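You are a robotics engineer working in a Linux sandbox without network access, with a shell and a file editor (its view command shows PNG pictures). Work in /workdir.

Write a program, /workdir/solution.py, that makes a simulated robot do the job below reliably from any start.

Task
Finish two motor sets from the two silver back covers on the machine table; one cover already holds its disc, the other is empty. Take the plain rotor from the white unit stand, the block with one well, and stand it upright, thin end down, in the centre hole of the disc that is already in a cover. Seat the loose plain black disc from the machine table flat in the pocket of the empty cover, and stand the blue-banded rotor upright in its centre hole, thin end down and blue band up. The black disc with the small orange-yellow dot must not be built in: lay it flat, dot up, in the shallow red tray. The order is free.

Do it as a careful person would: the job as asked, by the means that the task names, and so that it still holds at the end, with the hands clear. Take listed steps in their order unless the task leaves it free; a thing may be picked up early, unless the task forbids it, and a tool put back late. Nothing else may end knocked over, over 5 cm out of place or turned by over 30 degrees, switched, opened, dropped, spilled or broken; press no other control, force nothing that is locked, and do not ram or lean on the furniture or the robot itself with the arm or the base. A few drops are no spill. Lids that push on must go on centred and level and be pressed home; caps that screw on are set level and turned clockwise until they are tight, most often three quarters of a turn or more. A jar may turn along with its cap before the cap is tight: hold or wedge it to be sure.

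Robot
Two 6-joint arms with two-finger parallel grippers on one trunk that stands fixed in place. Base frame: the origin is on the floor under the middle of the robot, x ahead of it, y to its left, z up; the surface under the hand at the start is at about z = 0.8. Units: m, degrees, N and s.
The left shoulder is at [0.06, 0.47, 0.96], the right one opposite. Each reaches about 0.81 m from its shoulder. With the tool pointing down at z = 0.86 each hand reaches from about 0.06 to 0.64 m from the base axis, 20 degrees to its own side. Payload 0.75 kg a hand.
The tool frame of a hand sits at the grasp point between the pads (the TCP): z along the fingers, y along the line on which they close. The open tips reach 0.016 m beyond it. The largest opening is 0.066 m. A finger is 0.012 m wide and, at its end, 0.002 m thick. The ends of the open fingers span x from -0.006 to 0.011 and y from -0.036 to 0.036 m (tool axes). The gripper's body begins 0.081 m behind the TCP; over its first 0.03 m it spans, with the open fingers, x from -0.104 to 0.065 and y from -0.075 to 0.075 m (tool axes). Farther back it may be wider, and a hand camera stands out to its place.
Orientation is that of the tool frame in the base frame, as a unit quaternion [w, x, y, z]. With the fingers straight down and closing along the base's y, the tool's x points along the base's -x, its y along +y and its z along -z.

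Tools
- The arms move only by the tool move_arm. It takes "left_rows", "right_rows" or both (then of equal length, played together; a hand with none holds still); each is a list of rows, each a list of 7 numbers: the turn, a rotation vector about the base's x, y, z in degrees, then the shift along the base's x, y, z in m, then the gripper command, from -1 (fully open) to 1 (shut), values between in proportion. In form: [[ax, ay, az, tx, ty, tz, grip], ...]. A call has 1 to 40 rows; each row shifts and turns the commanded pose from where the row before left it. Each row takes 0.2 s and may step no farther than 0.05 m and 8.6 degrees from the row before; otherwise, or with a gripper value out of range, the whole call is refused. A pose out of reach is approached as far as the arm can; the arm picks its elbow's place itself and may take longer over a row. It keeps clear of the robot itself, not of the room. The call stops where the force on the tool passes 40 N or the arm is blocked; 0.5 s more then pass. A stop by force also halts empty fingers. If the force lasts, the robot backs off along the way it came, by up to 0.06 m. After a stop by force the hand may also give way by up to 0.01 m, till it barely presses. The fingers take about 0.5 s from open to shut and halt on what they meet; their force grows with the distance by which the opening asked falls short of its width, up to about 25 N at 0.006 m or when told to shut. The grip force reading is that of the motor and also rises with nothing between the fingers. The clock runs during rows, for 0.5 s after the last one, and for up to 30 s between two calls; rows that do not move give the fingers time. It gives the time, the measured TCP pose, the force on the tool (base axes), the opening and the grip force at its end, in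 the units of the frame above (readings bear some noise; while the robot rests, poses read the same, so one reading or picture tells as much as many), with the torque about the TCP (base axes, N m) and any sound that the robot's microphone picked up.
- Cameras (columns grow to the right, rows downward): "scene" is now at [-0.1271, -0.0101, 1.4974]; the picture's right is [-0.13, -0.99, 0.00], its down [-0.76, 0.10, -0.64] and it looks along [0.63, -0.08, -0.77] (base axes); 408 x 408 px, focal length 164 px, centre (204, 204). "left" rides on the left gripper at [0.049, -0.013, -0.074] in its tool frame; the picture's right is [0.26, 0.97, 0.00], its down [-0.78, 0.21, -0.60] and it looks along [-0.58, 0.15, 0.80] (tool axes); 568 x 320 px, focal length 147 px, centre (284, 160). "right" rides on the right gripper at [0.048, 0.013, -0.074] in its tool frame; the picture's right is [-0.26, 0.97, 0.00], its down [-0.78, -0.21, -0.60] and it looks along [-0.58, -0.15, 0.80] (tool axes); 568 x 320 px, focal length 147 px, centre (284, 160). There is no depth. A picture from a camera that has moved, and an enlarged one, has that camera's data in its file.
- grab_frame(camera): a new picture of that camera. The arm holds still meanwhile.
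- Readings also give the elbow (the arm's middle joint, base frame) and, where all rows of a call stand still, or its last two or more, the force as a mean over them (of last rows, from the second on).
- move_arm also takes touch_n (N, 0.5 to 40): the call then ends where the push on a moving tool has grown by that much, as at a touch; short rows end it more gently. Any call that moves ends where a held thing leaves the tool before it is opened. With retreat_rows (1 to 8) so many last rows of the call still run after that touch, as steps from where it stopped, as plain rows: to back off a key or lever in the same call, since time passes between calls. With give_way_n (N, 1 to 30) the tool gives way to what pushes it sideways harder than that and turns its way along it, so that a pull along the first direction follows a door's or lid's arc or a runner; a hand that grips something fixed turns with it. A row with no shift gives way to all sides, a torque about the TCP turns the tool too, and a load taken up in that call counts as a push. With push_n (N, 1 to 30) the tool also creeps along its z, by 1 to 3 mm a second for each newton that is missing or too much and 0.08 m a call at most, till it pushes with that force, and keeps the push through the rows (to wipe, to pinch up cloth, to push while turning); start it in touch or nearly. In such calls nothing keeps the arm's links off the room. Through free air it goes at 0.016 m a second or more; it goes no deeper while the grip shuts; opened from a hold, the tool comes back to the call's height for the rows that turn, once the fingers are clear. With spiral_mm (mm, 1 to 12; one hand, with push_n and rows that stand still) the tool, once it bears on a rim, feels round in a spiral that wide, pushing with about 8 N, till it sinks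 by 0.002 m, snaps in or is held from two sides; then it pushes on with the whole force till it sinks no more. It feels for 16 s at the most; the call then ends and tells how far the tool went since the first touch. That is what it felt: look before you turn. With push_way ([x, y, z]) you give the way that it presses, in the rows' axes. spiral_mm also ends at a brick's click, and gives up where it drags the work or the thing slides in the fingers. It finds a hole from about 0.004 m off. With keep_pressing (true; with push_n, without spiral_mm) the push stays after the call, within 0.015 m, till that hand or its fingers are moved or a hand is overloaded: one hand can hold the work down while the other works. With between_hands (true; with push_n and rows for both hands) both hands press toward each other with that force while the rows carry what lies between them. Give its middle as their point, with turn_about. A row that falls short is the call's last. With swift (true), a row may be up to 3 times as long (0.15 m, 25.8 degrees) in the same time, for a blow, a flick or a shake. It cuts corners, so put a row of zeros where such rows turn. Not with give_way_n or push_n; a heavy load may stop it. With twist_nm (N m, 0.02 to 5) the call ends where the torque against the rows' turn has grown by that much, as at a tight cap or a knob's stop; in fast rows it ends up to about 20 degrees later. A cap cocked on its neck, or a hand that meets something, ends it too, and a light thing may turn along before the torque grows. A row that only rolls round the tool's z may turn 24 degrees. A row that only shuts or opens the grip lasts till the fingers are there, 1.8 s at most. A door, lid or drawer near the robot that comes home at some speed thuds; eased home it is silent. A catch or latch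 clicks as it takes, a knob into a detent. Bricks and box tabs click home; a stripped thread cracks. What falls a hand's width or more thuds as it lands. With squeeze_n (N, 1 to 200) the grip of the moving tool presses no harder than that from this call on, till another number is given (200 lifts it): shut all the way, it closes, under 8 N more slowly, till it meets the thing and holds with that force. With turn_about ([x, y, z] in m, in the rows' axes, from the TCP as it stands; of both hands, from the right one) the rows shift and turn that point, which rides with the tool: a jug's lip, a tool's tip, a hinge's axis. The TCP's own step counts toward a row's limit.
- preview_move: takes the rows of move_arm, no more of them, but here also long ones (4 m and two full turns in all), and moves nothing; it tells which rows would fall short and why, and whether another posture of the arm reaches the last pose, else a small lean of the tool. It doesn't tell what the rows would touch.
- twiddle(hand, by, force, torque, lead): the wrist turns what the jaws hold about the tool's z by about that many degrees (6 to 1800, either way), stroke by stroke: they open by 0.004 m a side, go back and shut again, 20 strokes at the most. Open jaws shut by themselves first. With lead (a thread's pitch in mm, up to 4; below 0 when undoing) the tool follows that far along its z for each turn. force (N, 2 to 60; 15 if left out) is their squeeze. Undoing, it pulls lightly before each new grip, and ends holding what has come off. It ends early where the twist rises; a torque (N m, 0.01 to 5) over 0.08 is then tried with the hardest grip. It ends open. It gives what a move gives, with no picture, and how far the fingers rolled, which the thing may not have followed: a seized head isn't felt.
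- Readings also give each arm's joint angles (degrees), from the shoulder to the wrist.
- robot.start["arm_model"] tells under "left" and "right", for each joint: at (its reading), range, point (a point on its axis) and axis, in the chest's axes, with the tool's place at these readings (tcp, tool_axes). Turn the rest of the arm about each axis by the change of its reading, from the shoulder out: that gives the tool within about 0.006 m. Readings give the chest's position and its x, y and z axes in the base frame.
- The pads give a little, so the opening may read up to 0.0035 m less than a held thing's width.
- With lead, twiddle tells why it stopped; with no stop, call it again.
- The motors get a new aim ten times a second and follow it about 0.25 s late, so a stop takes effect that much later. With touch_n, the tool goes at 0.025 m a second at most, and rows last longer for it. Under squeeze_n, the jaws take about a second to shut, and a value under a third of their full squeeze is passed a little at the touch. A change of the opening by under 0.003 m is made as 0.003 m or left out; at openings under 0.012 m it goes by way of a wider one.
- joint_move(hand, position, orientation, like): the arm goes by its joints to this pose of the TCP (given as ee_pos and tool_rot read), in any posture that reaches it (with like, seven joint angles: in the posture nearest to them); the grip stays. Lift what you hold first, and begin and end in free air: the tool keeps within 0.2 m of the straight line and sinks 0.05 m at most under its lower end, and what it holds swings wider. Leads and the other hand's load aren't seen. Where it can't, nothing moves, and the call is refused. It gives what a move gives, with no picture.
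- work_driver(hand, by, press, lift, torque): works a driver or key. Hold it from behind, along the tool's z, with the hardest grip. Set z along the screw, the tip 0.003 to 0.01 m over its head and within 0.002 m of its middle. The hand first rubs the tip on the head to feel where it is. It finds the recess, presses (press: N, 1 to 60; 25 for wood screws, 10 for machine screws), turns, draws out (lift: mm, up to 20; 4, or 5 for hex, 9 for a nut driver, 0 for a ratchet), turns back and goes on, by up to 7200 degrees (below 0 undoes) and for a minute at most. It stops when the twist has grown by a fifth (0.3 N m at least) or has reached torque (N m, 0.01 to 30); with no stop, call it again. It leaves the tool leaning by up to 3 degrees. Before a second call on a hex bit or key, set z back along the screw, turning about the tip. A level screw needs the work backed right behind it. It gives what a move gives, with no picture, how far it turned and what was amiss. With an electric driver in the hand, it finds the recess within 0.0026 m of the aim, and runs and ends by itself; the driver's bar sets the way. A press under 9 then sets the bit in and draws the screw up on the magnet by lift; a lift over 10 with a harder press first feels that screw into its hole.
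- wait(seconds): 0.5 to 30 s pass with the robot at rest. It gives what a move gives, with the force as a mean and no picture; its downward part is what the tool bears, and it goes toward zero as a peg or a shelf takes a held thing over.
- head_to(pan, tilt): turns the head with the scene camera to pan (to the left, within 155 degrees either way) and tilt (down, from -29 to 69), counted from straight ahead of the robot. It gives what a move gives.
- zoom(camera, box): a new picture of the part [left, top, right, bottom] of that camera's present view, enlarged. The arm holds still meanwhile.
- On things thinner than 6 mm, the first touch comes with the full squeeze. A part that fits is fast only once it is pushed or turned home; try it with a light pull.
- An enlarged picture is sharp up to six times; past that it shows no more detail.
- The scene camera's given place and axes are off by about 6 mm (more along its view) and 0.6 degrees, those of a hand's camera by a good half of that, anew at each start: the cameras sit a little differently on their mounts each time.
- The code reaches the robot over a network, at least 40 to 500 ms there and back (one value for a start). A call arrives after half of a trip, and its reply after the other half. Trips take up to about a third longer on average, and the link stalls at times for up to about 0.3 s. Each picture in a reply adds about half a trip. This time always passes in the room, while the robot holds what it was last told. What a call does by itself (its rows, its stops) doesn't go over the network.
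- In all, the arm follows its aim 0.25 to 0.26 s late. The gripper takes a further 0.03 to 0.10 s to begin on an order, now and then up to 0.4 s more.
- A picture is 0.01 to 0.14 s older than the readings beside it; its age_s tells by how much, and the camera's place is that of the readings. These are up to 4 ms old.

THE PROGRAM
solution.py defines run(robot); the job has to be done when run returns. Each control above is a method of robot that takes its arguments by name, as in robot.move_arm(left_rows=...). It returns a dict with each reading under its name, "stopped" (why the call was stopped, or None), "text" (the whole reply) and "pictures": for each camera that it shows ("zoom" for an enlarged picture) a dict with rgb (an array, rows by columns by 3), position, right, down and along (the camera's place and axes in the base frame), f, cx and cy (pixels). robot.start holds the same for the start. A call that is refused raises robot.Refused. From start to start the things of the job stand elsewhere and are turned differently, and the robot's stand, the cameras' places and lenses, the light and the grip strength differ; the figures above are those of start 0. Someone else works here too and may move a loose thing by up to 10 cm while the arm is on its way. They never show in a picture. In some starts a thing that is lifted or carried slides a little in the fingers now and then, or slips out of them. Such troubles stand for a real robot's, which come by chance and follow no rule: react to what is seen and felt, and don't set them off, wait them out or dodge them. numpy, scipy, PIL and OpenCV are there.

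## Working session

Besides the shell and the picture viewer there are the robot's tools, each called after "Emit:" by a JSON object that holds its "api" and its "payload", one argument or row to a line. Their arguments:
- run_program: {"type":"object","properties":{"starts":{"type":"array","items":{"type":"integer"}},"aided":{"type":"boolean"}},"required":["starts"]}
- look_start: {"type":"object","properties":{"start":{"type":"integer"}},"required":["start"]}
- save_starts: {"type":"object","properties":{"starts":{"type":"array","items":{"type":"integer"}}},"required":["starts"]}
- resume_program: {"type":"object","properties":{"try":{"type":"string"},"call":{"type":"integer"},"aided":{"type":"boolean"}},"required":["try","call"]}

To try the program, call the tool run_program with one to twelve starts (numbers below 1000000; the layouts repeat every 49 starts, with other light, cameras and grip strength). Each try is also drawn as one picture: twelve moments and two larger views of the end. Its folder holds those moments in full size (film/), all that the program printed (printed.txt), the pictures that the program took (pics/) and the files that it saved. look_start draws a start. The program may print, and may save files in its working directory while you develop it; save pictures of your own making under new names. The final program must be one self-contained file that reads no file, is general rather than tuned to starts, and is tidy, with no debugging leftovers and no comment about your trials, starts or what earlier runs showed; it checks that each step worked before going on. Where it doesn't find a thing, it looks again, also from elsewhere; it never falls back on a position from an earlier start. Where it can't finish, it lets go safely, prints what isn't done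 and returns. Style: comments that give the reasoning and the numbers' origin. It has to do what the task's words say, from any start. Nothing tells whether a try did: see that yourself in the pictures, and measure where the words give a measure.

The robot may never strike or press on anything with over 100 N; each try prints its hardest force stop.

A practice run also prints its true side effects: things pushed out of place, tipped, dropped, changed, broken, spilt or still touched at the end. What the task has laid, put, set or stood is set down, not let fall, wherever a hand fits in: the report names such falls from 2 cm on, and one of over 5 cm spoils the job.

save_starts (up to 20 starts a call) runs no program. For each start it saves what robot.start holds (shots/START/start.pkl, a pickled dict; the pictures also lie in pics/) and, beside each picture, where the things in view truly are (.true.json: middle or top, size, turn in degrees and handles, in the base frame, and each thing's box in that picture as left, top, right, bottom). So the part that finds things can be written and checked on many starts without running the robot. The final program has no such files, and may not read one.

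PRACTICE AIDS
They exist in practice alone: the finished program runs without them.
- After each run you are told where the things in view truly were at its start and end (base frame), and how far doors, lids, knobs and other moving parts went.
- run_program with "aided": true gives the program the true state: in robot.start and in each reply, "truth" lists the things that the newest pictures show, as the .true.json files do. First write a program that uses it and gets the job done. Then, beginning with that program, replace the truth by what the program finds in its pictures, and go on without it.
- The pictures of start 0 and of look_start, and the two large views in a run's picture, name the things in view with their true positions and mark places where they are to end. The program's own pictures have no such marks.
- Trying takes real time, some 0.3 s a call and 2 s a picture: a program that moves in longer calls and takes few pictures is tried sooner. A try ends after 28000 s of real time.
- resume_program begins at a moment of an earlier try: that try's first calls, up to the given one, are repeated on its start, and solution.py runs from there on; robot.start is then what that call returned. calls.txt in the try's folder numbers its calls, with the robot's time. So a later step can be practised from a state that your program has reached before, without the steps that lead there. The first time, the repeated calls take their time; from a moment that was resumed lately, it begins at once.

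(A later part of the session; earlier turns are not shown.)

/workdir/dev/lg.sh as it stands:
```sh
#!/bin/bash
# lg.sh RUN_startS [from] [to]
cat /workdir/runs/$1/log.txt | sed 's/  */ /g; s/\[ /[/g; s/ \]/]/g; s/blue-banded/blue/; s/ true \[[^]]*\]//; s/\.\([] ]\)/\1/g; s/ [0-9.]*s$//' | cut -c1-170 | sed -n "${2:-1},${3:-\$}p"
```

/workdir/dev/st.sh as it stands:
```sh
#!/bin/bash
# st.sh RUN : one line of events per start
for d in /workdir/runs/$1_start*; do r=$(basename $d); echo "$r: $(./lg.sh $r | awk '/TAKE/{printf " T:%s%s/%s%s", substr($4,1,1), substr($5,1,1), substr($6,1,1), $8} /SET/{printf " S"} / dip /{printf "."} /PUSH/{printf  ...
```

Emit:
{"api": "run_program", "payload": {
  "starts": [264,265,266,267,268,269,270,271,272,273,274,275],
  "aided": true
}}

```text
start 264: the program ran to its end; ended at 304 s after 198 calls; force stops 0; side effects: none; picture: runs/068_start264/film.png
truly, at the start (base frame, m): rotor middle [0.477, 0.115, 0.912], turned -90.0 degrees; inertia disc bore top [0.415, 0.28, 0.798], turned -102.0 degrees; inertia disc middle [0.318, -0.086, 0.804], turned 130.0 degrees; back cover pocket top [0.453, -0.107, 0.813], turned -97.0 degrees; blue banded rotor middle [0.455, -0.203, 0.82], turned -90.0 degrees; inertia disc bore top [0.318, -0.086, 0.785], turned -47.0 degrees; test disc middle [0.428, -0.018, 0.806], turned 81.0 degrees; red reject tray top [0.646, -0.223, 0.803], turned 82.0 degrees; back cover middle [0.453, -0.107, 0.812], turned -95.0 degrees; white unit stand middle [0.477, 0.115, 0.834], turned -90.0 degrees; bench scale middle [0.41, -0.4, 0.809], turned -90.0 degrees; inertia disc middle [0.415, 0.28, 0.817], turned -90.0 degrees; back cover middle [0.415, 0.28, 0.812], turned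 -90.0 degrees; bench scale tare button middle [0.324, -0.455, 0.819], slid to -0.0 (shut 0.0, open 0.002); red reject tray middle [0.646, -0.223, 0.815], turned 82.0 degrees; green rack middle [0.595, 0.06, 0.811], turned -90.0 degrees
truly, at the end (base frame, m): rotor middle [0.415, 0.279, 0.88], turned -106.0 degrees; inertia disc bore top [0.415, 0.279, 0.798], turned -102.0 degrees; inertia disc middle [0.454, -0.107, 0.817], turned 109.0 degrees; back cover pocket top [0.453, -0.107, 0.813], turned -97.0 degrees; blue banded rotor middle [0.454, -0.107, 0.88], turned 106.0 degrees; inertia disc bore top [0.454, -0.107, 0.798], turned -68.0 degrees; test disc middle [0.622, -0.221, 0.81], turned 27.0 degrees; red reject tray top [0.646, -0.223, 0.803], turned 82.0 degrees; bench scale tare button middle [0.324, -0.455, 0.819], slid to -0.0 (shut 0.0, open 0.002); bench scale middle [0.41, -0.4, 0.809], turned -90.0 degrees; gauge measure button middle [0.345, -0.618, 0.842], slid to -0.0 (shut 0.0, open 0.004); gauge probe middle [0.4, -0.694, 0.955], slid to -0.0 (shut 0.0, open 0.06); inertia disc middle [0.415, 0.279, 0.817], turned -90.0 degrees; back cover middle [0.415, 0.28, 0.812], turned -90.0 degrees; arbor press ram middle [0.66, -0.4, 1.123], slid to 0.0 (shut 0.0, open 0.039); arbor press lever middle [0.666, -0.445, 1.228], turned to -0.0 degrees (shut 0.0, open 90.0)
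truly, parts that move: bench scale tare button slides from 0 (shut) to 2 (open) mm: -0 at the start, -0 to -0 on the way, -0 at the end; gauge measure button slides from 0 (shut) to 4 (open) mm: -0 at the start, -0 to -0 on the way, -0 at the end; gauge probe slides from 0 (shut) to 60 (open) mm: -0 at the start, -0 to -0 on the way, -0 at the end; arbor press ram slides from 0 (shut) to 39 (open) mm: 0 at the start, 0 to 0 on the way, 0 at the end; arbor press lever turns from 0 (shut) to 90 (open) degrees: -0 at the start, -0 to -0 on the way, -0 at the end; back button slides from 0 (shut) to 4 (open) mm: -0 at the start, -0 to -0 on the way, -0 at the end; press button slides from 0 (shut) to 4 (open) mm: -0 at the start, -0 to -0 on the way, -0 at the end; counter reset button slides from 0 (shut) to 4 (open) mm: -0 at the start, -0 to -0 on the way, -0 at the end
the right arm stopped: stopped in row 8 (right hand): the held thing left the tool; the commanded pose is now the measured one
the dotted disc is not in the fingers, which read 0 mm
the right camera does not show the blue-banded rotor where it should be

start 265: the program ran to its end; ended at 289 s after 177 calls; force stops 0; side effects: none; picture: runs/068_start265/film.png
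truly, at the start (base frame, m): rotor middle [0.477, 0.065, 0.912], turned -90.0 degrees; inertia disc bore top [0.415, 0.23, 0.798], turned -102.0 degrees; inertia disc middle [0.315, -0.074, 0.804], turned 95.0 degrees; back cover pocket top [0.477, -0.085, 0.813], turned -16.0 degrees; blue banded rotor middle [0.455, -0.253, 0.82], turned -90.0 degrees; inertia disc bore top [0.315, -0.074, 0.785], turned -82.0 degrees; test disc middle [0.361, 0.119, 0.806], turned -10.0 degrees; red reject tray top [0.701, -0.228, 0.803], turned 139.0 degrees; inertia disc middle [0.415, 0.23, 0.817], turned -90.0 degrees; back cover middle [0.415, 0.23, 0.812], turned -90.0 degrees; back cover middle [0.477, -0.085, 0.812], turned -14.0 degrees; white unit stand middle [0.477, 0.065, 0.834], turned -90.0 degrees; press power switch middle [0.576, 0.25, 0.844], turned to 90.0 degrees (shut 0.0, open 90.0); red emergency stop middle [0.615, 0.195, 0.858], slid to 0.0 (shut 0.0, open 0.008); counter reset button middle [0.572, 0.3, 0.839], slid to -0.0 (shut 0.0, open 0.004); bench scale middle [0.41, -0.45, 0.809], turned -90.0 degrees
truly, at the end (base frame, m): rotor middle [0.416, 0.23, 0.88], turned -90.0 degrees; inertia disc bore top [0.415, 0.23, 0.798], turned -102.0 degrees; inertia disc middle [0.476, -0.084, 0.817], turned 80.0 degrees; back cover pocket top [0.476, -0.085, 0.813], turned -16.0 degrees; blue banded rotor middle [0.476, -0.084, 0.88], turned 70.0 degrees; inertia disc bore top [0.476, -0.084, 0.798], turned -97.0 degrees; test disc middle [0.697, -0.229, 0.81], turned -29.0 degrees; red reject tray top [0.701, -0.228, 0.803], turned 139.0 degrees; bench scale tare button middle [0.324, -0.505, 0.819], slid to -0.0 (shut 0.0, open 0.002); bench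 scale middle [0.41, -0.45, 0.809], turned -90.0 degrees; gauge measure button middle [0.345, -0.668, 0.842], slid to -0.0 (shut 0.0, open 0.004); inertia disc middle [0.415, 0.23, 0.817], turned -90.0 degrees; back cover middle [0.415, 0.23, 0.812], turned -90.0 degrees; press button middle [0.572, 0.35, 0.839], slid to -0.0 (shut 0.0, open 0.004); gauge probe middle [0.4, -0.744, 0.955], slid to -0.0 (shut 0.0, open 0.06); counter reset button middle [0.572, 0.3, 0.839], slid to -0.0 (shut 0.0, open 0.004)
truly, parts that move: press power switch turns from 0 (shut) to 90 (open) degrees: 90 at the start, 90 to 90 on the way, 90 at the end; red emergency stop slides from 0 (shut) to 8 (open) mm: 0 at the start, 0 to 0 on the way, 0 at the end; counter reset button slides from 0 (shut) to 4 (open) mm: -0 at the start, -0 to -0 on the way, -0 at the end; bench scale tare button slides from 0 (shut) to 2 (open) mm: -0 at the start, -0 to -0 on the way, -0 at the end; gauge measure button slides from 0 (shut) to 4 (open) mm: -0 at the start, -0 to -0 on the way, -0 at the end; gauge probe slides from 0 (shut) to 60 (open) mm: -0 at the start, -0 to -0 on the way, -0 at the end; press button slides from 0 (shut) to 4 (open) mm: -0 at the start, -0 to -0 on the way, -0 at the end; arbor press ram slides from 0 (shut) to 39 (open) mm: 0 at the start, 0 to 0 on the way, 0 at the end

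start 266: the program ran to its end; ended at 262 s after 171 calls; force stops 0; side effects: none; picture: runs/068_start266/film.png
truly, at the start (base frame, m): rotor middle [0.477, 0.015, 0.912], turned -90.0 degrees; inertia disc bore top [0.415, 0.18, 0.798], turned -102.0 degrees; inertia disc middle [0.32, -0.13, 0.804], turned 166.0 degrees; back cover pocket top [0.471, -0.17, 0.813], turned 134.0 degrees; blue banded rotor middle [0.455, -0.302, 0.82], turned -90.0 degrees; inertia disc bore top [0.32, -0.13, 0.785], turned -11.0 degrees; test disc middle [0.299, 0.077, 0.806], turned -110.0 degrees; red reject tray top [0.654, -0.297, 0.803], turned 76.0 degrees; back cover middle [0.471, -0.17, 0.812], turned 136.0 degrees; bench scale middle [0.41, -0.5, 0.809], turned -90.0 degrees; arbor press ram middle [0.66, -0.5, 1.123], slid to 0.0 (shut 0.0, open 0.039); red reject tray middle [0.654, -0.297, 0.815], turned 76.0 degrees; bench scale tare button middle [0.324, -0.555, 0.819], slid to -0.0 (shut 0.0, open 0.002); white unit stand middle [0.477, 0.015, 0.834], turned -90.0 degrees; green rack middle [0.595, -0.04, 0.811], turned -90.0 degrees; arbor press lever middle [0.666, -0.545, 1.228], turned to -0.0 degrees (shut 0.0, open 90.0)
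truly, at the end (base frame, m): rotor middle [0.416, 0.179, 0.88], turned -93.0 degrees; inertia disc bore top [0.415, 0.18, 0.798], turned -102.0 degrees; inertia disc middle [0.471, -0.171, 0.817], turned 147.0 degrees; back cover pocket top [0.471, -0.17, 0.813], turned 134.0 degrees; blue banded rotor middle [0.472, -0.17, 0.88], turned 82.0 degrees; inertia disc bore top [0.471, -0.171, 0.798], turned -30.0 degrees; test disc middle [0.65, -0.298, 0.81], turned -157.0 degrees; red reject tray top [0.654, -0.297, 0.803], turned 76.0 degrees; bench scale middle [0.41, -0.5, 0.809], turned -90.0 degrees; bench scale tare button middle [0.324, -0.555, 0.819], slid to -0.0 (shut 0.0, open 0.002); gauge measure button middle [0.345, -0.718, 0.842], slid to -0.0 (shut 0.0, open 0.004); arbor press ram middle [0.66, -0.5, 1.123], slid to 0.0 (shut 0.0, open 0.039); inertia disc middle [0.415, 0.18, 0.817], turned -90.0 degrees; back cover middle [0.415, 0.18, 0.812], turned -90.0 degrees; gauge probe middle [0.4, -0.794, 0.955], slid to -0.0 (shut 0.0, open 0.06); back cover middle [0.471, -0.17, 0.812], turned 136.0 degrees
truly, parts that move: arbor press ram slides from 0 (shut) to 39 (open) mm: 0 at the start, 0 to 0 on the way, 0 at the end; bench scale tare button slides from 0 (shut) to 2 (open) mm: -0 at the start, -0 to -0 on the way, -0 at the end; arbor press lever turns from 0 (shut) to 90 (open) degrees: -0 at the start, -0 to -0 on the way, -0 at the end; gauge measure button slides from 0 (shut) to 4 (open) mm: -0 at the start, -0 to -0 on the way, -0 at the end; gauge probe slides from 0 (shut) to 60 (open) mm: -0 at the start, -0 to -0 on the way, -0 at the end; index button slides from 0 (shut) to 4 (open) mm: -0 at the start, -0 to -0 on the way, -0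 at the end; back button slides from 0 (shut) to 4 (open) mm: -0 at the start, -0 to -0 on the way, -0 at the end; press button slides from 0 (shut) to 4 (open) mm: -0 at the start, -0 to -0 on the way, -0 at the end

start 267: the program ran to its end; ended at 357 s after 210 calls; force stops 0; side effects: none; picture: runs/068_start267/film.png
truly, at the start (base frame, m): rotor middle [0.527, 0.065, 0.912], turned -90.0 degrees; inertia disc bore top [0.465, 0.23, 0.798], turned -102.0 degrees; inertia disc middle [0.366, -0.19, 0.804], turned -171.0 degrees; back cover pocket top [0.505, -0.141, 0.813], turned 81.0 degrees; blue banded rotor middle [0.505, -0.252, 0.82], turned -90.0 degrees; inertia disc bore top [0.366, -0.19, 0.785], turned 12.0 degrees; test disc middle [0.375, -0.034, 0.806], turned 27.0 degrees; red reject tray top [0.733, -0.23, 0.803], turned 61.0 degrees; back cover middle [0.505, -0.141, 0.812], turned 83.0 degrees; bench scale middle [0.46, -0.45, 0.809], turned -90.0 degrees; bench scale tare button middle [0.374, -0.505, 0.819], slid to -0.0 (shut 0.0, open 0.002); arbor press ram middle [0.71, -0.45, 1.123], slid to 0.0 (shut 0.0, open 0.039); top drawer middle [0.486, 0.626, 0.637], slid to 0.0 (shut 0.0, open 0.34); white unit stand middle [0.527, 0.065, 0.834], turned -90.0 degrees; red reject tray middle [0.733, -0.23, 0.815], turned 61.0 degrees; green rack middle [0.645, 0.01, 0.811], turned -90.0 degrees
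truly, at the end (base frame, m): rotor middle [0.466, 0.23, 0.88], turned -108.0 degrees; inertia disc bore top [0.465, 0.23, 0.798], turned -103.0 degrees; inertia disc middle [0.504, -0.14, 0.817], turned -173.0 degrees; back cover pocket top [0.505, -0.141, 0.813], turned 81.0 degrees; blue banded rotor middle [0.504, -0.14, 0.88], turned 70.0 degrees; inertia disc bore top [0.504, -0.14, 0.798], turned 10.0 degrees; test disc middle [0.701, -0.24, 0.81], turned 25.0 degrees; red reject tray top [0.732, -0.232, 0.803], turned 61.0 degrees; bench scale tare button middle [0.374, -0.505, 0.819], slid to -0.0 (shut 0.0, open 0.002); bench scale middle [0.46, -0.45, 0.809], turned -90.0 degrees; gauge measure button middle [0.395, -0.668, 0.842], slid to -0.0 (shut 0.0, open 0.004); inertia disc middle [0.465, 0.23, 0.817], turned -91.0 degrees; gauge probe middle [0.45, -0.744, 0.955], slid to -0.0 (shut 0.0, open 0.06); back cover middle [0.465, 0.23, 0.812], turned -90.0 degrees; arbor press ram middle [0.71, -0.45, 1.123], slid to 0.0 (shut 0.0, open 0.039); press power switch middle [0.626, 0.25, 0.844], turned to 90.0 degrees (shut 0.0, open 90.0)
truly, parts that move: bench scale tare button slides from 0 (shut) to 2 (open) mm: -0 at the start, -0 to -0 on the way, -0 at the end; arbor press ram slides from 0 (shut) to 39 (open) mm: 0 at the start, 0 to 0 on the way, 0 at the end; top drawer slides from 0 (shut) to 340 (open) mm: 0 at the start, 0 to 0 on the way, 0 at the end; gauge measure button slides from 0 (shut) to 4 (open) mm: -0 at the start, -0 to -0 on the way, -0 at the end; gauge probe slides from 0 (shut) to 60 (open) mm: -0 at the start, -0 to -0 on the way, -0 at the end; arbor press lever turns from 0 (shut) to 90 (open) degrees: -0 at the start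, -0 to -0 on the way, -0 at the end; counter reset button slides from 0 (shut) to 4 (open) mm: -0 at the start, -0 to -0 on the way, -0 at the end; index button slides from 0 (shut) to 4 (open) mm: -0 at the start, -0 to -0 on the way, -0 at the end
the right arm stopped: stopped in row 10 (right hand): the held thing left the tool; the commanded pose is now the measured one
the plain disc is not in the fingers, which read 0 mm

start 268: the program ran to its end; ended at 290 s after 193 calls; force stops 0; side effects: none; picture: runs/068_start268/film.png
truly, at the start (base frame, m): rotor middle [0.477, 0.115, 0.912], turned -90.0 degrees; inertia disc bore top [0.415, 0.28, 0.798], turned -102.0 degrees; inertia disc middle [0.336, -0.114, 0.804], turned -107.0 degrees; back cover pocket top [0.448, -0.009, 0.813], turned 141.0 degrees; blue banded rotor middle [0.455, -0.203, 0.82], turned -90.0 degrees; inertia disc bore top [0.336, -0.114, 0.785], turned 76.0 degrees; test disc middle [0.309, -0.023, 0.806], turned -133.0 degrees; red reject tray top [0.703, -0.223, 0.803], turned -13.0 degrees; back cover middle [0.448, -0.009, 0.812], turned 143.0 degrees; bench scale middle [0.41, -0.4, 0.809], turned -90.0 degrees; bench scale tare button middle [0.324, -0.455, 0.819], slid to -0.0 (shut 0.0, open 0.002); arbor press ram middle [0.66, -0.4, 1.123], slid to 0.0 (shut 0.0, open 0.039); white unit stand middle [0.477, 0.115, 0.834], turned -90.0 degrees; top drawer middle [0.436, 0.676, 0.637], slid to 0.0 (shut 0.0, open 0.34)
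truly, at the end (base frame, m): rotor middle [0.414, 0.28, 0.88], turned -106.0 degrees; inertia disc bore top [0.414, 0.28, 0.798], turned -102.0 degrees; inertia disc middle [0.448, -0.008, 0.817], turned -137.0 degrees; back cover pocket top [0.447, -0.008, 0.813], turned 141.0 degrees; blue banded rotor middle [0.447, -0.007, 0.88], turned 83.0 degrees; inertia disc bore top [0.448, -0.008, 0.798], turned 46.0 degrees; test disc middle [0.679, -0.217, 0.81], turned -130.0 degrees; red reject tray top [0.703, -0.223, 0.803], turned -13.0 degrees; bench scale tare button middle [0.324, -0.455, 0.819], slid to -0.0 (shut 0.0, open 0.002); bench scale middle [0.41, -0.4, 0.809], turned -90.0 degrees; gauge measure button middle [0.345, -0.618, 0.842], slid to -0.0 (shut 0.0, open 0.004); gauge probe middle [0.4, -0.694, 0.955], slid to -0.0 (shut 0.0, open 0.06); inertia disc middle [0.414, 0.28, 0.817], turned -90.0 degrees; back cover middle [0.414, 0.28, 0.812], turned -90.0 degrees; counter reset button middle [0.572, 0.35, 0.839], slid to -0.0 (shut 0.0, open 0.004); arbor press ram middle [0.66, -0.4, 1.123], slid to 0.0 (shut 0.0, open 0.039)
truly, parts that move: bench scale tare button slides from 0 (shut) to 2 (open) mm: -0 at the start, -0 to -0 on the way, -0 at the end; arbor press ram slides from 0 (shut) to 39 (open) mm: 0 at the start, 0 to 0 on the way, 0 at the end; top drawer slides from 0 (shut) to 340 (open) mm: 0 at the start, 0 to 0 on the way, 0 at the end; gauge measure button slides from 0 (shut) to 4 (open) mm: -0 at the start, -0 to -0 on the way, -0 at the end; gauge probe slides from 0 (shut) to 60 (open) mm: -0 at the start, -0 to -0 on the way, -0 at the end; arbor press lever turns from 0 (shut) to 90 (open) degrees: -0 at the start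, -0 to -0 on the way, -0 at the end; gauge air valve turns from 0 (shut) to 90 (open) degrees: 0 at the start, 0 to 0 on the way, 0 at the end; balancer power switch turns from 0 (shut) to 90 (open) degrees: 0 at the start, 0 to 0 on the way, 0 at the end
the right arm stopped: stopped in row 6 (right hand): the held thing left the tool; the commanded pose is now the measured one
the blue-banded rotor is not in the fingers, which read 0 mm

start 269: the program ran to its end; ended at 346 s after 178 calls; force stops 0; side effects: none; picture: runs/068_start269/film.png
truly, at the start (base frame, m): rotor middle [0.477, 0.065, 0.912], turned -90.0 degrees; inertia disc bore top [0.415, 0.23, 0.798], turned -102.0 degrees; inertia disc middle [0.372, -0.163, 0.804], turned 57.0 degrees; back cover pocket top [0.484, -0.176, 0.813], turned -93.0 degrees; blue banded rotor middle [0.455, -0.253, 0.82], turned -90.0 degrees; inertia disc bore top [0.372, -0.163, 0.785], turned -120.0 degrees; test disc middle [0.318, 0.074, 0.806], turned -28.0 degrees; red reject tray top [0.718, -0.242, 0.803], turned 30.0 degrees; bench scale middle [0.41, -0.45, 0.809], turned -90.0 degrees; arbor press ram middle [0.66, -0.45, 1.123], slid to 0.0 (shut 0.0, open 0.039); back cover middle [0.484, -0.176, 0.812], turned -91.0 degrees; bench scale tare button middle [0.324, -0.505, 0.819], slid to -0.0 (shut 0.0, open 0.002); arbor press lever middle [0.666, -0.495, 1.228], turned to -0.0 degrees (shut 0.0, open 90.0); top drawer middle [0.436, 0.626, 0.637], slid to 0.0 (shut 0.0, open 0.34); red reject tray middle [0.718, -0.242, 0.815], turned 30.0 degrees; gauge measure button middle [0.345, -0.668, 0.842], slid to -0.0 (shut 0.0, open 0.004)
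truly, at the end (base frame, m): rotor middle [0.416, 0.229, 0.88], turned -94.0 degrees; inertia disc bore top [0.416, 0.23, 0.798], turned -102.0 degrees; inertia disc middle [0.484, -0.176, 0.817], turned 41.0 degrees; back cover pocket top [0.484, -0.176, 0.813], turned -93.0 degrees; blue banded rotor middle [0.484, -0.175, 0.88], turned 72.0 degrees; inertia disc bore top [0.484, -0.176, 0.798], turned -136.0 degrees; test disc middle [0.697, -0.254, 0.81], turned -34.0 degrees; red reject tray top [0.718, -0.242, 0.803], turned 30.0 degrees; bench scale tare button middle [0.324, -0.505, 0.819], slid to -0.0 (shut 0.0, open 0.002); bench scale middle [0.41, -0.45, 0.809], turned -90.0 degrees; gauge measure button middle [0.345, -0.668, 0.842], slid to -0.0 (shut 0.0, open 0.004); inertia disc middle [0.416, 0.23, 0.817], turned -90.0 degrees; gauge probe middle [0.4, -0.744, 0.955], slid to -0.0 (shut 0.0, open 0.06); back cover middle [0.415, 0.23, 0.812], turned -90.0 degrees; arbor press ram middle [0.66, -0.45, 1.123], slid to 0.0 (shut 0.0, open 0.039); back cover middle [0.484, -0.176, 0.812], turned -91.0 degrees
truly, parts that move: arbor press ram slides from 0 (shut) to 39 (open) mm: 0 at the start, 0 to 0 on the way, 0 at the end; bench scale tare button slides from 0 (shut) to 2 (open) mm: -0 at the start, -0 to -0 on the way, -0 at the end; arbor press lever turns from 0 (shut) to 90 (open) degrees: -0 at the start, -0 to -0 on the way, -0 at the end; top drawer slides from 0 (shut) to 340 (open) mm: 0 at the start, 0 to 0 on the way, 0 at the end; gauge measure button slides from 0 (shut) to 4 (open) mm: -0 at the start, -0 to -0 on the way, -0 at the end; gauge probe slides from 0 (shut) to 60 (open) mm: -0 at the start, -0 to -0 on the way, -0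 at the end; index button slides from 0 (shut) to 4 (open) mm: -0 at the start, -0 to -0 on the way, -0 at the end; back button slides from 0 (shut) to 4 (open) mm: -0 at the start, -0 to -0 on the way, -0 at the end

start 270: the program ran to its end; ended at 261 s after 167 calls; force stops 0; side effects: none; picture: runs/068_start270/film.png
truly, at the start (base frame, m): rotor middle [0.477, 0.065, 0.912], turned -90.0 degrees; inertia disc bore top [0.415, 0.23, 0.798], turned -102.0 degrees; inertia disc middle [0.329, -0.09, 0.804], turned -19.0 degrees; back cover pocket top [0.438, -0.088, 0.813], turned 99.0 degrees; blue banded rotor middle [0.455, -0.252, 0.82], turned -90.0 degrees; inertia disc bore top [0.329, -0.09, 0.785], turned 164.0 degrees; test disc middle [0.32, 0.029, 0.806], turned -113.0 degrees; red reject tray top [0.678, -0.213, 0.803], turned 6.0 degrees; back cover middle [0.438, -0.088, 0.812], turned 101.0 degrees; top drawer middle [0.436, 0.626, 0.637], slid to 0.0 (shut 0.0, open 0.34); bench scale middle [0.41, -0.45, 0.809], turned -90.0 degrees; white unit stand middle [0.477, 0.065, 0.834], turned -90.0 degrees; arbor press ram middle [0.66, -0.45, 1.123], slid to 0.0 (shut 0.0, open 0.039); bench scale tare button middle [0.324, -0.505, 0.819], slid to -0.0 (shut 0.0, open 0.002)
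truly, at the end (base frame, m): rotor middle [0.415, 0.229, 0.88], turned -106.0 degrees; inertia disc bore top [0.414, 0.23, 0.798], turned -103.0 degrees; inertia disc middle [0.441, -0.089, 0.817], turned -36.0 degrees; back cover pocket top [0.441, -0.089, 0.813], turned 100.0 degrees; blue banded rotor middle [0.442, -0.089, 0.88], turned 82.0 degrees; inertia disc bore top [0.441, -0.089, 0.798], turned 147.0 degrees; test disc middle [0.655, -0.216, 0.81], turned -142.0 degrees; red reject tray top [0.678, -0.213, 0.803], turned 6.0 degrees; bench scale tare button middle [0.324, -0.505, 0.819], slid to -0.0 (shut 0.0, open 0.002); bench scale middle [0.41, -0.45, 0.809], turned -90.0 degrees; gauge measure button middle [0.345, -0.668, 0.842], slid to -0.0 (shut 0.0, open 0.004); inertia disc middle [0.414, 0.23, 0.817], turned -91.0 degrees; gauge probe middle [0.4, -0.744, 0.955], slid to -0.0 (shut 0.0, open 0.06); back cover middle [0.414, 0.23, 0.812], turned -90.0 degrees; arbor press ram middle [0.66, -0.45, 1.123], slid to 0.0 (shut 0.0, open 0.039); press power switch middle [0.576, 0.25, 0.844], turned to 90.0 degrees (shut 0.0, open 90.0)
truly, parts that move: top drawer slides from 0 (shut) to 340 (open) mm: 0 at the start, 0 to 0 on the way, 0 at the end; arbor press ram slides from 0 (shut) to 39 (open) mm: 0 at the start, 0 to 0 on the way, 0 at the end; bench scale tare button slides from 0 (shut) to 2 (open) mm: -0 at the start, -0 to -0 on the way, -0 at the end; gauge measure button slides from 0 (shut) to 4 (open) mm: -0 at the start, -0 to -0 on the way, -0 at the end; gauge probe slides from 0 (shut) to 60 (open) mm: -0 at the start, -0 to -0 on the way, -0 at the end; arbor press lever turns from 0 (shut) to 90 (open) degrees: -0 at the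 start, -0 to -0 on the way, -0 at the end; press power switch turns from 0 (shut) to 90 (open) degrees: 90 at the start, 90 to 90 on the way, 90 at the end; index button slides from 0 (shut) to 4 (open) mm: -0 at the start, -0 to -0 on the way, -0 at the end

start 271: the program ran to its end; ended at 326 s after 174 calls; force stops 0; side effects: none; picture: runs/068_start271/film.png
truly, at the start (base frame, m): rotor middle [0.477, 0.065, 0.912], turned -90.0 degrees; inertia disc bore top [0.415, 0.23, 0.798], turned -102.0 degrees; inertia disc middle [0.325, -0.144, 0.804], turned 115.0 degrees; back cover pocket top [0.472, -0.067, 0.813], turned -20.0 degrees; blue banded rotor middle [0.455, -0.252, 0.82], turned -90.0 degrees; inertia disc bore top [0.325, -0.144, 0.785], turned -62.0 degrees; test disc middle [0.323, 0.097, 0.806], turned 42.0 degrees; red reject tray top [0.712, -0.23, 0.803], turned 16.0 degrees; back cover middle [0.472, -0.067, 0.812], turned -18.0 degrees; bench scale middle [0.41, -0.45, 0.809], turned -90.0 degrees; white unit stand middle [0.477, 0.065, 0.834], turned -90.0 degrees; bench scale tare button middle [0.324, -0.505, 0.819], slid to -0.0 (shut 0.0, open 0.002); green rack middle [0.595, 0.01, 0.811], turned -90.0 degrees; top drawer middle [0.436, 0.626, 0.637], slid to 0.0 (shut 0.0, open 0.34); red reject tray middle [0.712, -0.23, 0.815], turned 16.0 degrees; arbor press ram middle [0.66, -0.45, 1.123], slid to 0.0 (shut 0.0, open 0.039)
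truly, at the end (base frame, m): rotor middle [0.414, 0.229, 0.88], turned -91.0 degrees; inertia disc bore top [0.413, 0.23, 0.798], turned -103.0 degrees; inertia disc middle [0.471, -0.066, 0.817], turned 116.0 degrees; back cover pocket top [0.471, -0.066, 0.813], turned -20.0 degrees; blue banded rotor middle [0.472, -0.065, 0.88], turned 83.0 degrees; inertia disc bore top [0.471, -0.066, 0.798], turned -61.0 degrees; test disc middle [0.687, -0.237, 0.81], turned 26.0 degrees; red reject tray top [0.712, -0.23, 0.803], turned 16.0 degrees; bench scale tare button middle [0.324, -0.505, 0.819], slid to -0.0 (shut 0.0, open 0.002); bench scale middle [0.41, -0.45, 0.809], turned -90.0 degrees; gauge measure button middle [0.345, -0.668, 0.842], slid to -0.0 (shut 0.0, open 0.004); inertia disc middle [0.413, 0.23, 0.817], turned -91.0 degrees; gauge probe middle [0.4, -0.744, 0.955], slid to -0.0 (shut 0.0, open 0.06); back cover middle [0.413, 0.23, 0.812], turned -90.0 degrees; arbor press ram middle [0.66, -0.45, 1.123], slid to 0.0 (shut 0.0, open 0.039); press power switch middle [0.576, 0.25, 0.844], turned to 90.0 degrees (shut 0.0, open 90.0)
truly, parts that move: bench scale tare button slides from 0 (shut) to 2 (open) mm: -0 at the start, -0 to -0 on the way, -0 at the end; top drawer slides from 0 (shut) to 340 (open) mm: 0 at the start, 0 to 0 on the way, 0 at the end; arbor press ram slides from 0 (shut) to 39 (open) mm: 0 at the start, 0 to 0 on the way, 0 at the end; gauge measure button slides from 0 (shut) to 4 (open) mm: -0 at the start, -0 to -0 on the way, -0 at the end; gauge probe slides from 0 (shut) to 60 (open) mm: -0 at the start, -0 to -0 on the way, -0 at the end; arbor press lever turns from 0 (shut) to 90 (open) degrees: -0 at the start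, -0 to -0 on the way, -0 at the end; gauge air valve turns from 0 (shut) to 90 (open) degrees: 0 at the start, 0 to 0 on the way, 0 at the end; press power switch turns from 0 (shut) to 90 (open) degrees: 90 at the start, 90 to 90 on the way, 90 at the end

start 272: the program ran to its end; ended at 260 s after 163 calls; force stops 0; side effects: none; picture: runs/068_start272/film.png
truly, at the start (base frame, m): rotor middle [0.477, 0.065, 0.912], turned -90.0 degrees; inertia disc bore top [0.415, 0.23, 0.798], turned -102.0 degrees; inertia disc middle [0.332, -0.169, 0.804], turned 161.0 degrees; back cover pocket top [0.45, -0.138, 0.813], turned -58.0 degrees; blue banded rotor middle [0.455, -0.252, 0.82], turned -90.0 degrees; inertia disc bore top [0.332, -0.169, 0.785], turned -16.0 degrees; test disc middle [0.361, 0.048, 0.806], turned -136.0 degrees; red reject tray top [0.61, -0.21, 0.803], turned -90.0 degrees; back cover middle [0.45, -0.138, 0.812], turned -56.0 degrees; bench scale middle [0.41, -0.45, 0.809], turned -90.0 degrees; arbor press ram middle [0.66, -0.45, 1.123], slid to 0.0 (shut 0.0, open 0.039); red reject tray middle [0.61, -0.21, 0.815], turned -90.0 degrees; bench scale tare button middle [0.324, -0.505, 0.819], slid to -0.0 (shut 0.0, open 0.002); top drawer middle [0.436, 0.626, 0.637], slid to 0.0 (shut 0.0, open 0.34); arbor press lever middle [0.666, -0.495, 1.228], turned to -0.0 degrees (shut 0.0, open 90.0); white unit stand middle [0.477, 0.065, 0.834], turned -90.0 degrees
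truly, at the end (base frame, m): rotor middle [0.415, 0.229, 0.88], turned -105.0 degrees; inertia disc bore top [0.415, 0.229, 0.798], turned -102.0 degrees; inertia disc middle [0.451, -0.137, 0.817], turned 147.0 degrees; back cover pocket top [0.45, -0.138, 0.813], turned -58.0 degrees; blue banded rotor middle [0.451, -0.137, 0.88], turned 82.0 degrees; inertia disc bore top [0.451, -0.137, 0.798], turned -30.0 degrees; test disc middle [0.608, -0.21, 0.81], turned -134.0 degrees; red reject tray top [0.61, -0.21, 0.803], turned -90.0 degrees; bench scale tare button middle [0.324, -0.505, 0.819], slid to -0.0 (shut 0.0, open 0.002); bench scale middle [0.41, -0.45, 0.809], turned -90.0 degrees; gauge measure button middle [0.345, -0.668, 0.842], slid to -0.0 (shut 0.0, open 0.004); inertia disc middle [0.415, 0.229, 0.817], turned -90.0 degrees; back cover middle [0.415, 0.23, 0.812], turned -90.0 degrees; gauge probe middle [0.4, -0.744, 0.955], slid to -0.0 (shut 0.0, open 0.06); arbor press ram middle [0.66, -0.45, 1.123], slid to 0.0 (shut 0.0, open 0.039); press power switch middle [0.576, 0.25, 0.844], turned to 90.0 degrees (shut 0.0, open 90.0)
truly, parts that move: arbor press ram slides from 0 (shut) to 39 (open) mm: 0 at the start, 0 to 0 on the way, 0 at the end; bench scale tare button slides from 0 (shut) to 2 (open) mm: -0 at the start, -0 to -0 on the way, -0 at the end; top drawer slides from 0 (shut) to 340 (open) mm: 0 at the start, 0 to 0 on the way, 0 at the end; arbor press lever turns from 0 (shut) to 90 (open) degrees: -0 at the start, -0 to -0 on the way, -0 at the end; gauge measure button slides from 0 (shut) to 4 (open) mm: -0 at the start, -0 to -0 on the way, -0 at the end; gauge probe slides from 0 (shut) to 60 (open) mm: -0 at the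 start, -0 to -0 on the way, -0 at the end; press power switch turns from 0 (shut) to 90 (open) degrees: 90 at the start, 90 to 90 on the way, 90 at the end; index button slides from 0 (shut) to 4 (open) mm: -0 at the start, -0 to -0 on the way, -0 at the end

start 273: the program ran to its end; ended at 317 s after 189 calls; force stops 0; side effects: none; picture: runs/068_start273/film.png
truly, at the start (base frame, m): rotor middle [0.527, 0.115, 0.912], turned -90.0 degrees; inertia disc bore top [0.465, 0.28, 0.798], turned -102.0 degrees; inertia disc middle [0.39, -0.111, 0.804], turned 40.0 degrees; back cover pocket top [0.489, -0.047, 0.813], turned -100.0 degrees; blue banded rotor middle [0.505, -0.202, 0.82], turned -90.0 degrees; inertia disc bore top [0.39, -0.111, 0.785], turned -137.0 degrees; test disc middle [0.412, 0.151, 0.806], turned -179.0 degrees; red reject tray top [0.719, -0.176, 0.803], turned -65.0 degrees; back cover middle [0.489, -0.047, 0.812], turned -98.0 degrees; bench scale middle [0.46, -0.4, 0.809], turned -90.0 degrees; white unit stand middle [0.527, 0.115, 0.834], turned -90.0 degrees; top drawer middle [0.486, 0.676, 0.637], slid to 0.0 (shut 0.0, open 0.34); bench scale tare button middle [0.374, -0.455, 0.819], slid to -0.0 (shut 0.0, open 0.002); back button middle [0.622, 0.45, 0.839], slid to -0.0 (shut 0.0, open 0.004); green rack middle [0.645, 0.06, 0.811], turned -90.0 degrees
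truly, at the end (base frame, m): rotor middle [0.465, 0.279, 0.88], turned -108.0 degrees; inertia disc bore top [0.465, 0.279, 0.798], turned -102.0 degrees; inertia disc middle [0.49, -0.046, 0.817], turned 38.0 degrees; back cover pocket top [0.489, -0.047, 0.813], turned -99.0 degrees; blue banded rotor middle [0.49, -0.046, 0.88], turned 56.0 degrees; inertia disc bore top [0.49, -0.046, 0.798], turned -139.0 degrees; test disc middle [0.699, -0.185, 0.81], turned 134.0 degrees; red reject tray top [0.719, -0.176, 0.803], turned -65.0 degrees; bench scale tare button middle [0.374, -0.455, 0.819], slid to -0.0 (shut 0.0, open 0.002); bench scale middle [0.46, -0.4, 0.809], turned -90.0 degrees; gauge measure button middle [0.395, -0.618, 0.842], slid to -0.0 (shut 0.0, open 0.004); gauge probe middle [0.45, -0.694, 0.955], slid to -0.0 (shut 0.0, open 0.06); inertia disc middle [0.465, 0.279, 0.817], turned -90.0 degrees; back cover middle [0.465, 0.28, 0.812], turned -90.0 degrees; back button middle [0.622, 0.45, 0.839], slid to -0.0 (shut 0.0, open 0.004); press power switch middle [0.626, 0.3, 0.844], turned to 90.0 degrees (shut 0.0, open 90.0)
truly, parts that move: top drawer slides from 0 (shut) to 340 (open) mm: 0 at the start, 0 to 0 on the way, 0 at the end; bench scale tare button slides from 0 (shut) to 2 (open) mm: -0 at the start, -0 to -0 on the way, -0 at the end; back button slides from 0 (shut) to 4 (open) mm: -0 at the start, -0 to -0 on the way, -0 at the end; gauge measure button slides from 0 (shut) to 4 (open) mm: -0 at the start, -0 to -0 on the way, -0 at the end; gauge probe slides from 0 (shut) to 60 (open) mm: -0 at the start, -0 to -0 on the way, -0 at the end; arbor press ram slides from 0 (shut) to 39 (open) mm: 0 at the start, 0 to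 0 on the way, 0 at the end; gauge air valve turns from 0 (shut) to 90 (open) degrees: 0 at the start, 0 to 0 on the way, 0 at the end; press power switch turns from 0 (shut) to 90 (open) degrees: 90 at the start, 90 to 90 on the way, 90 at the end

start 274: the program ran to its end; ended at 248 s after 166 calls; force stops 0; side effects: none; picture: runs/068_start274/film.png
truly, at the start (base frame, m): rotor middle [0.477, 0.015, 0.912], turned -90.0 degrees; inertia disc bore top [0.415, 0.18, 0.798], turned -102.0 degrees; inertia disc middle [0.331, -0.178, 0.804], turned 62.0 degrees; back cover pocket top [0.454, -0.147, 0.813], turned 66.0 degrees; blue banded rotor middle [0.455, -0.302, 0.82], turned -90.0 degrees; inertia disc bore top [0.331, -0.178, 0.785], turned -115.0 degrees; test disc middle [0.31, -0.069, 0.806], turned -56.0 degrees; red reject tray top [0.643, -0.284, 0.803], turned 87.0 degrees; back cover middle [0.454, -0.147, 0.812], turned 68.0 degrees; bench scale middle [0.41, -0.5, 0.809], turned -90.0 degrees; red reject tray middle [0.643, -0.284, 0.815], turned 87.0 degrees; bench scale tare button middle [0.324, -0.555, 0.819], slid to -0.0 (shut 0.0, open 0.002); arbor press ram middle [0.66, -0.5, 1.123], slid to 0.0 (shut 0.0, open 0.039); top drawer middle [0.436, 0.576, 0.637], slid to 0.0 (shut 0.0, open 0.34); white unit stand middle [0.477, 0.015, 0.834], turned -90.0 degrees; green rack middle [0.595, -0.04, 0.811], turned -90.0 degrees
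truly, at the end (base frame, m): rotor middle [0.415, 0.18, 0.88], turned -94.0 degrees; inertia disc bore top [0.414, 0.18, 0.798], turned -102.0 degrees; inertia disc middle [0.454, -0.147, 0.817], turned 62.0 degrees; back cover pocket top [0.454, -0.147, 0.813], turned 66.0 degrees; blue banded rotor middle [0.455, -0.147, 0.88], turned 82.0 degrees; inertia disc bore top [0.454, -0.147, 0.798], turned -115.0 degrees; test disc middle [0.642, -0.285, 0.81], turned -101.0 degrees; red reject tray top [0.643, -0.284, 0.803], turned 87.0 degrees; bench scale tare button middle [0.324, -0.555, 0.819], slid to -0.0 (shut 0.0, open 0.002); bench scale middle [0.41, -0.5, 0.809], turned -90.0 degrees; gauge measure button middle [0.345, -0.718, 0.842], slid to -0.0 (shut 0.0, open 0.004); arbor press ram middle [0.66, -0.5, 1.123], slid to 0.0 (shut 0.0, open 0.039); inertia disc middle [0.414, 0.18, 0.817], turned -90.0 degrees; back cover middle [0.415, 0.18, 0.812], turned -90.0 degrees; gauge probe middle [0.4, -0.794, 0.955], slid to -0.0 (shut 0.0, open 0.06); counter reset button middle [0.572, 0.25, 0.839], slid to -0.0 (shut 0.0, open 0.004)
truly, parts that move: bench scale tare button slides from 0 (shut) to 2 (open) mm: -0 at the start, -0 to -0 on the way, -0 at the end; arbor press ram slides from 0 (shut) to 39 (open) mm: 0 at the start, 0 to 0 on the way, 0 at the end; top drawer slides from 0 (shut) to 340 (open) mm: 0 at the start, 0 to 0 on the way, 0 at the end; gauge measure button slides from 0 (shut) to 4 (open) mm: -0 at the start, -0 to -0 on the way, -0 at the end; gauge probe slides from 0 (shut) to 60 (open) mm: -0 at the start, -0 to -0 on the way, -0 at the end; arbor press lever turns from 0 (shut) to 90 (open) degrees: -0 at the start, -0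 to -0 on the way, -0 at the end; counter reset button slides from 0 (shut) to 4 (open) mm: -0 at the start, -0 to -0 on the way, -0 at the end; index button slides from 0 (shut) to 4 (open) mm: -0 at the start, -0 to -0 on the way, -0 at the end

start 275: the program ran to its end; ended at 301 s after 180 calls; force stops 0; side effects: none; picture: runs/068_start275/film.png
truly, at the start (base frame, m): rotor middle [0.477, 0.065, 0.912], turned -90.0 degrees; inertia disc bore top [0.415, 0.23, 0.798], turned -102.0 degrees; inertia disc middle [0.335, -0.147, 0.804], turned 109.0 degrees; back cover pocket top [0.453, -0.146, 0.813], turned 76.0 degrees; blue banded rotor middle [0.455, -0.252, 0.82], turned -90.0 degrees; inertia disc bore top [0.335, -0.147, 0.785], turned -68.0 degrees; test disc middle [0.441, -0.047, 0.806], turned 12.0 degrees; red reject tray top [0.689, -0.28, 0.803], turned -161.0 degrees; back cover middle [0.453, -0.146, 0.812], turned 78.0 degrees; bench scale middle [0.41, -0.45, 0.809], turned -90.0 degrees; bench scale tare button middle [0.324, -0.505, 0.819], slid to -0.0 (shut 0.0, open 0.002); arbor press ram middle [0.66, -0.45, 1.123], slid to 0.0 (shut 0.0, open 0.039); top drawer middle [0.436, 0.626, 0.637], slid to 0.0 (shut 0.0, open 0.34); red reject tray middle [0.689, -0.28, 0.815], turned -161.0 degrees; white unit stand middle [0.477, 0.065, 0.834], turned -90.0 degrees; arbor press lever middle [0.666, -0.495, 1.228], turned to -0.0 degrees (shut 0.0, open 90.0)
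truly, at the end (base frame, m): rotor middle [0.414, 0.23, 0.88], turned -93.0 degrees; inertia disc bore top [0.414, 0.23, 0.798], turned -102.0 degrees; inertia disc middle [0.453, -0.146, 0.817], turned 95.0 degrees; back cover pocket top [0.453, -0.146, 0.813], turned 76.0 degrees; blue banded rotor middle [0.454, -0.146, 0.88], turned -29.0 degrees; inertia disc bore top [0.453, -0.146, 0.798], turned -82.0 degrees; test disc middle [0.666, -0.287, 0.81], turned -32.0 degrees; red reject tray top [0.689, -0.28, 0.803], turned -161.0 degrees; bench scale tare button middle [0.324, -0.505, 0.819], slid to -0.0 (shut 0.0, open 0.002); bench scale middle [0.41, -0.45, 0.809], turned -90.0 degrees; gauge measure button middle [0.345, -0.668, 0.842], slid to -0.0 (shut 0.0, open 0.004); inertia disc middle [0.414, 0.23, 0.817], turned -90.0 degrees; gauge probe middle [0.4, -0.744, 0.955], slid to -0.0 (shut 0.0, open 0.06); back cover middle [0.414, 0.23, 0.812], turned -90.0 degrees; arbor press ram middle [0.66, -0.45, 1.123], slid to 0.0 (shut 0.0, open 0.039); arbor press lever middle [0.666, -0.495, 1.228], turned to -0.0 degrees (shut 0.0, open 90.0)
truly, parts that move: bench scale tare button slides from 0 (shut) to 2 (open) mm: -0 at the start, -0 to -0 on the way, -0 at the end; arbor press ram slides from 0 (shut) to 39 (open) mm: 0 at the start, 0 to 0 on the way, 0 at the end; top drawer slides from 0 (shut) to 340 (open) mm: 0 at the start, 0 to 0 on the way, 0 at the end; arbor press lever turns from 0 (shut) to 90 (open) degrees: -0 at the start, -0 to -0 on the way, -0 at the end; gauge measure button slides from 0 (shut) to 4 (open) mm: -0 at the start, -0 to -0 on the way, -0 at the end; gauge probe slides from 0 (shut) to 60 (open) mm: -0 at the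 start, -0 to -0 on the way, -0 at the end; index button slides from 0 (shut) to 4 (open) mm: -0 at the start, -0 to -0 on the way, -0 at the end; back button slides from 0 (shut) to 4 (open) mm: -0 at the start, -0 to -0 on the way, -0 at the end
the right camera does not show the blue-banded rotor where it should be
```

```bash
cd /workdir/dev; ./st.sh 068; for s in 264 267; do echo == $s; grep -n "SET dotted" ../runs/068_start$s/log.txt; done; awk '/SET dotted/{f=1} f{print} /TAKE blue/{if(f)exit}' ../runs/068_start267/log.txt | cut -c1-190 | grep -v relieved
```

```text
068_start264:  | T:pr/l45 S... T:pd/r15 S. T:dd/r15 S ! ! | T:dd/r15 S. T:br/r60 ! | T:br/r55 Sd.. |
068_start265:  | T:pr/l45 S... T:pd/r15 S.. T:dd/r35 S. T:br/r60 Sd.. |
068_start266:  | T:pr/l50 S.. T:pd/r5 S.. T:dd/r15 S. T:br/r60 Sd.. |
068_start267:  | T:pr/l45 S..... T:pd/r5 S ! ! | T:pd/r15 S. T:dd/r35 S. T:br/r65 Sd.. |
068_start268:  | T:pr/l45 S... T:pd/r15 S. T:dd/r35 S. T:br/r55 Sd ! ! | T:br/r60 S.... |
068_start269:  | T:pr/l45 S.. T:pd/r5 S. T:dd/r35 S.. T:br/r55 Sd... |
068_start270:  | T:pr/l45 S.. T:pd/r15 S. T:dd/r25 S. T:br/r60 Sd.. |
068_start271:  | T:pr/l45 S.. T:pd/r5 S. T:dd/r35 S. T:br/r55 Sd.. |
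068_start272:  | T:pr/l50 S.. T:pd/r5 S. T:dd/r15 S. T:br/r60 Sd.. |
068_start273:  | T:pr/l45 S.. T:pd/r15 S.. T:dd/l15 ASIDE T:dd/r35 S. T:br/r65 Sd.. |
068_start274:  | T:pr/l50 S.. T:pd/r5 S. T:dd/r15 S. T:br/r60 Sd.. |
068_start275:  | T:pr/l45 S.. T:pd/r5 S. T:dd/r25 S. T:br/r60 ! | T:br/r55 S.. |
== 264
128: 148.0 c98  SET dotted disc
165: 192.2 c126 SET dotted disc
== 267
182: 242.8 c144 SET dotted disc
 242.8 c144 SET dotted disc
 246.6 c145  line miss [ 0.7  0.2  2.   0.3 -0.3] F [ 0  1 -1] over -2.5
 246.6 c146   v075 right dotted disc HELD ok f575 sup 0.99 n 92 sur 0.1 err [ 0.8  3.5 -0.1] tilt 0.6/0 true [0.375, -0.033, 0.843] 0.1s
 249.7 c147  travel right to [416.2 -52.9 860.3] miss [-1.4  0.7 -3.7 -0.3  0.3  0.3] q [ 60.8  34.6  85.6 -43.9  46.7  81.6] zero [-1.5 -0.2  0.4  4.1 -0.5 -0.6]
 252.4 c148  travel right to [466.2 -77.8 870.3] miss [-0.5 -2.  -0.6  0.   0.2  0. ] q [ 54.   34.3  83.3 -41.4  45.1  73.8] zero [-1.5 -0.2  0.4  4.1 -0.5 -0.6]
 255.0 c149  travel right to [516.2 -77.8 870.3] miss [-0.7 -0.2 -0.1 -0.1  0.2 -0.2] q [ 49.9  40.6  71.6 -37.4  47.7  65.8] zero [-1.5 -0.2  0.4  4.1 -0.5 -0.6]
 258.1 c150  travel right to [566.2 -77.7 860.3] miss [ 0.6 -0.5  1.1 -0.1 -0.1 -0.1] q [ 46.   49.   57.6 -33.8  50.6  58.3] zero [-1.5 -0.2  0.4  4.1 -0.5 -0.6]
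 260.7 c151  travel right to [ 591.2 -127.7  860.3] miss [ 2.   0.3  2.5  0.3 -0.3  0.2] q [ 40.3  45.7  63.8 -32.7  45.2  54.2] zero [-1.5 -0.2  0.4  4.1 -0.5 -0.6]
 262.8 c152  travel right to [ 616.2 -177.7  870.3] miss [ 1.   0.7  1.6  0.1 -0.2  0.1] q [ 34.6  43.1  66.9 -30.2  42.6  48.2] zero [-1.5 -0.2  0.4  4.1 -0.5 -0.6]
 264.8 c153  travel right to [ 641.2 -202.6  870.3] miss [-0.  -0.2 -1.5 -0.2  0.2  0. ] q [ 31.   45.2  63.3 -27.5  43.2  43. ] zero [-1.5 -0.2  0.4  4.1 -0.5 -0.6]
 270.5 c154  travel right to [ 699.4 -235.3  868.5] miss [-1.9 -2.4 -5.1 -0.2  0.7 -0.1] q [ 25.2  55.1  45.1 -21.   49.6  32.1] zero [-1.5 -0.2  0.4  4.1 -0.5 -0.6]
 270.5 c155   v076 right dotted disc HELD ok f576 sup 0.71 n 66 sur 0.4 err [0.3 2.8 1.3] tilt 1.1/0 true [0.703, -0.24, 0.849] 0.1s
 270.5 c156   v077 right tray  ok f220 sup 0.98 n 48 sur 1.7 err [0.1 2.6 0.2] tilt 0.3/0 true [0.733, -0.23, 0.815] 0.1s
 270.5 c156   v078 right dotted disc HELD ok f220 sup 0.66 n 60 sur 0.7 err [0.4 2.8 0.2] tilt 1.3/0 true [0.703, -0.239, 0.849] 0.0s
 273.6 c157  line miss [-0.4  0.2  1.  -0.  -0.1] F [20  9 -2] over -0.4
 273.6 c158   v079 right tray  ok f214 sup 1.00 n 44 sur 0.3 err [0.  2.6 0.2] tilt 0.3/0 true [0.733, -0.23, 0.815] 0.1s
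 273.6 c158   v080 right dotted disc HELD ok f214 sup 0.79 n 72 sur 0.7 err [-0.   3.3  0.5] tilt 0.2/1 true [0.703, -0.239, 0.821] 0.0s
 275.9 c159  edge miss [-1.  -0.7 -2.4 -0.1  0.2] F [-2 -2 -4]
 277.5 c160  edge miss [ 1.5  1.7  2.2  0.3 -0.4] F [21 10 -2]
 279.1 c161  edge miss [-0.3  1.  -1.4 -0.1  0. ] F [-2 -1 -4]
 280.7 c162  dip miss [-1.5  0.9  1.5  0.   0.4] F [ 4  2 -3]
 282.2 c163  jaws 66 -> 66.0
 285.6 c164  line miss [0.9 1.1 1.2 0.2 0.1] F [-2 -1  0] over -1.4
 285.6 c165   v081 right dotted disc  ok f396 sup 0.97 n 101 sur 0.8 err [0.3 3.3 0.3] tilt 0.6/0 true [0.701, -0.24, 0.81] 0.1s
 285.6 c165 TAKE blue-banded rotor right lean 65
```

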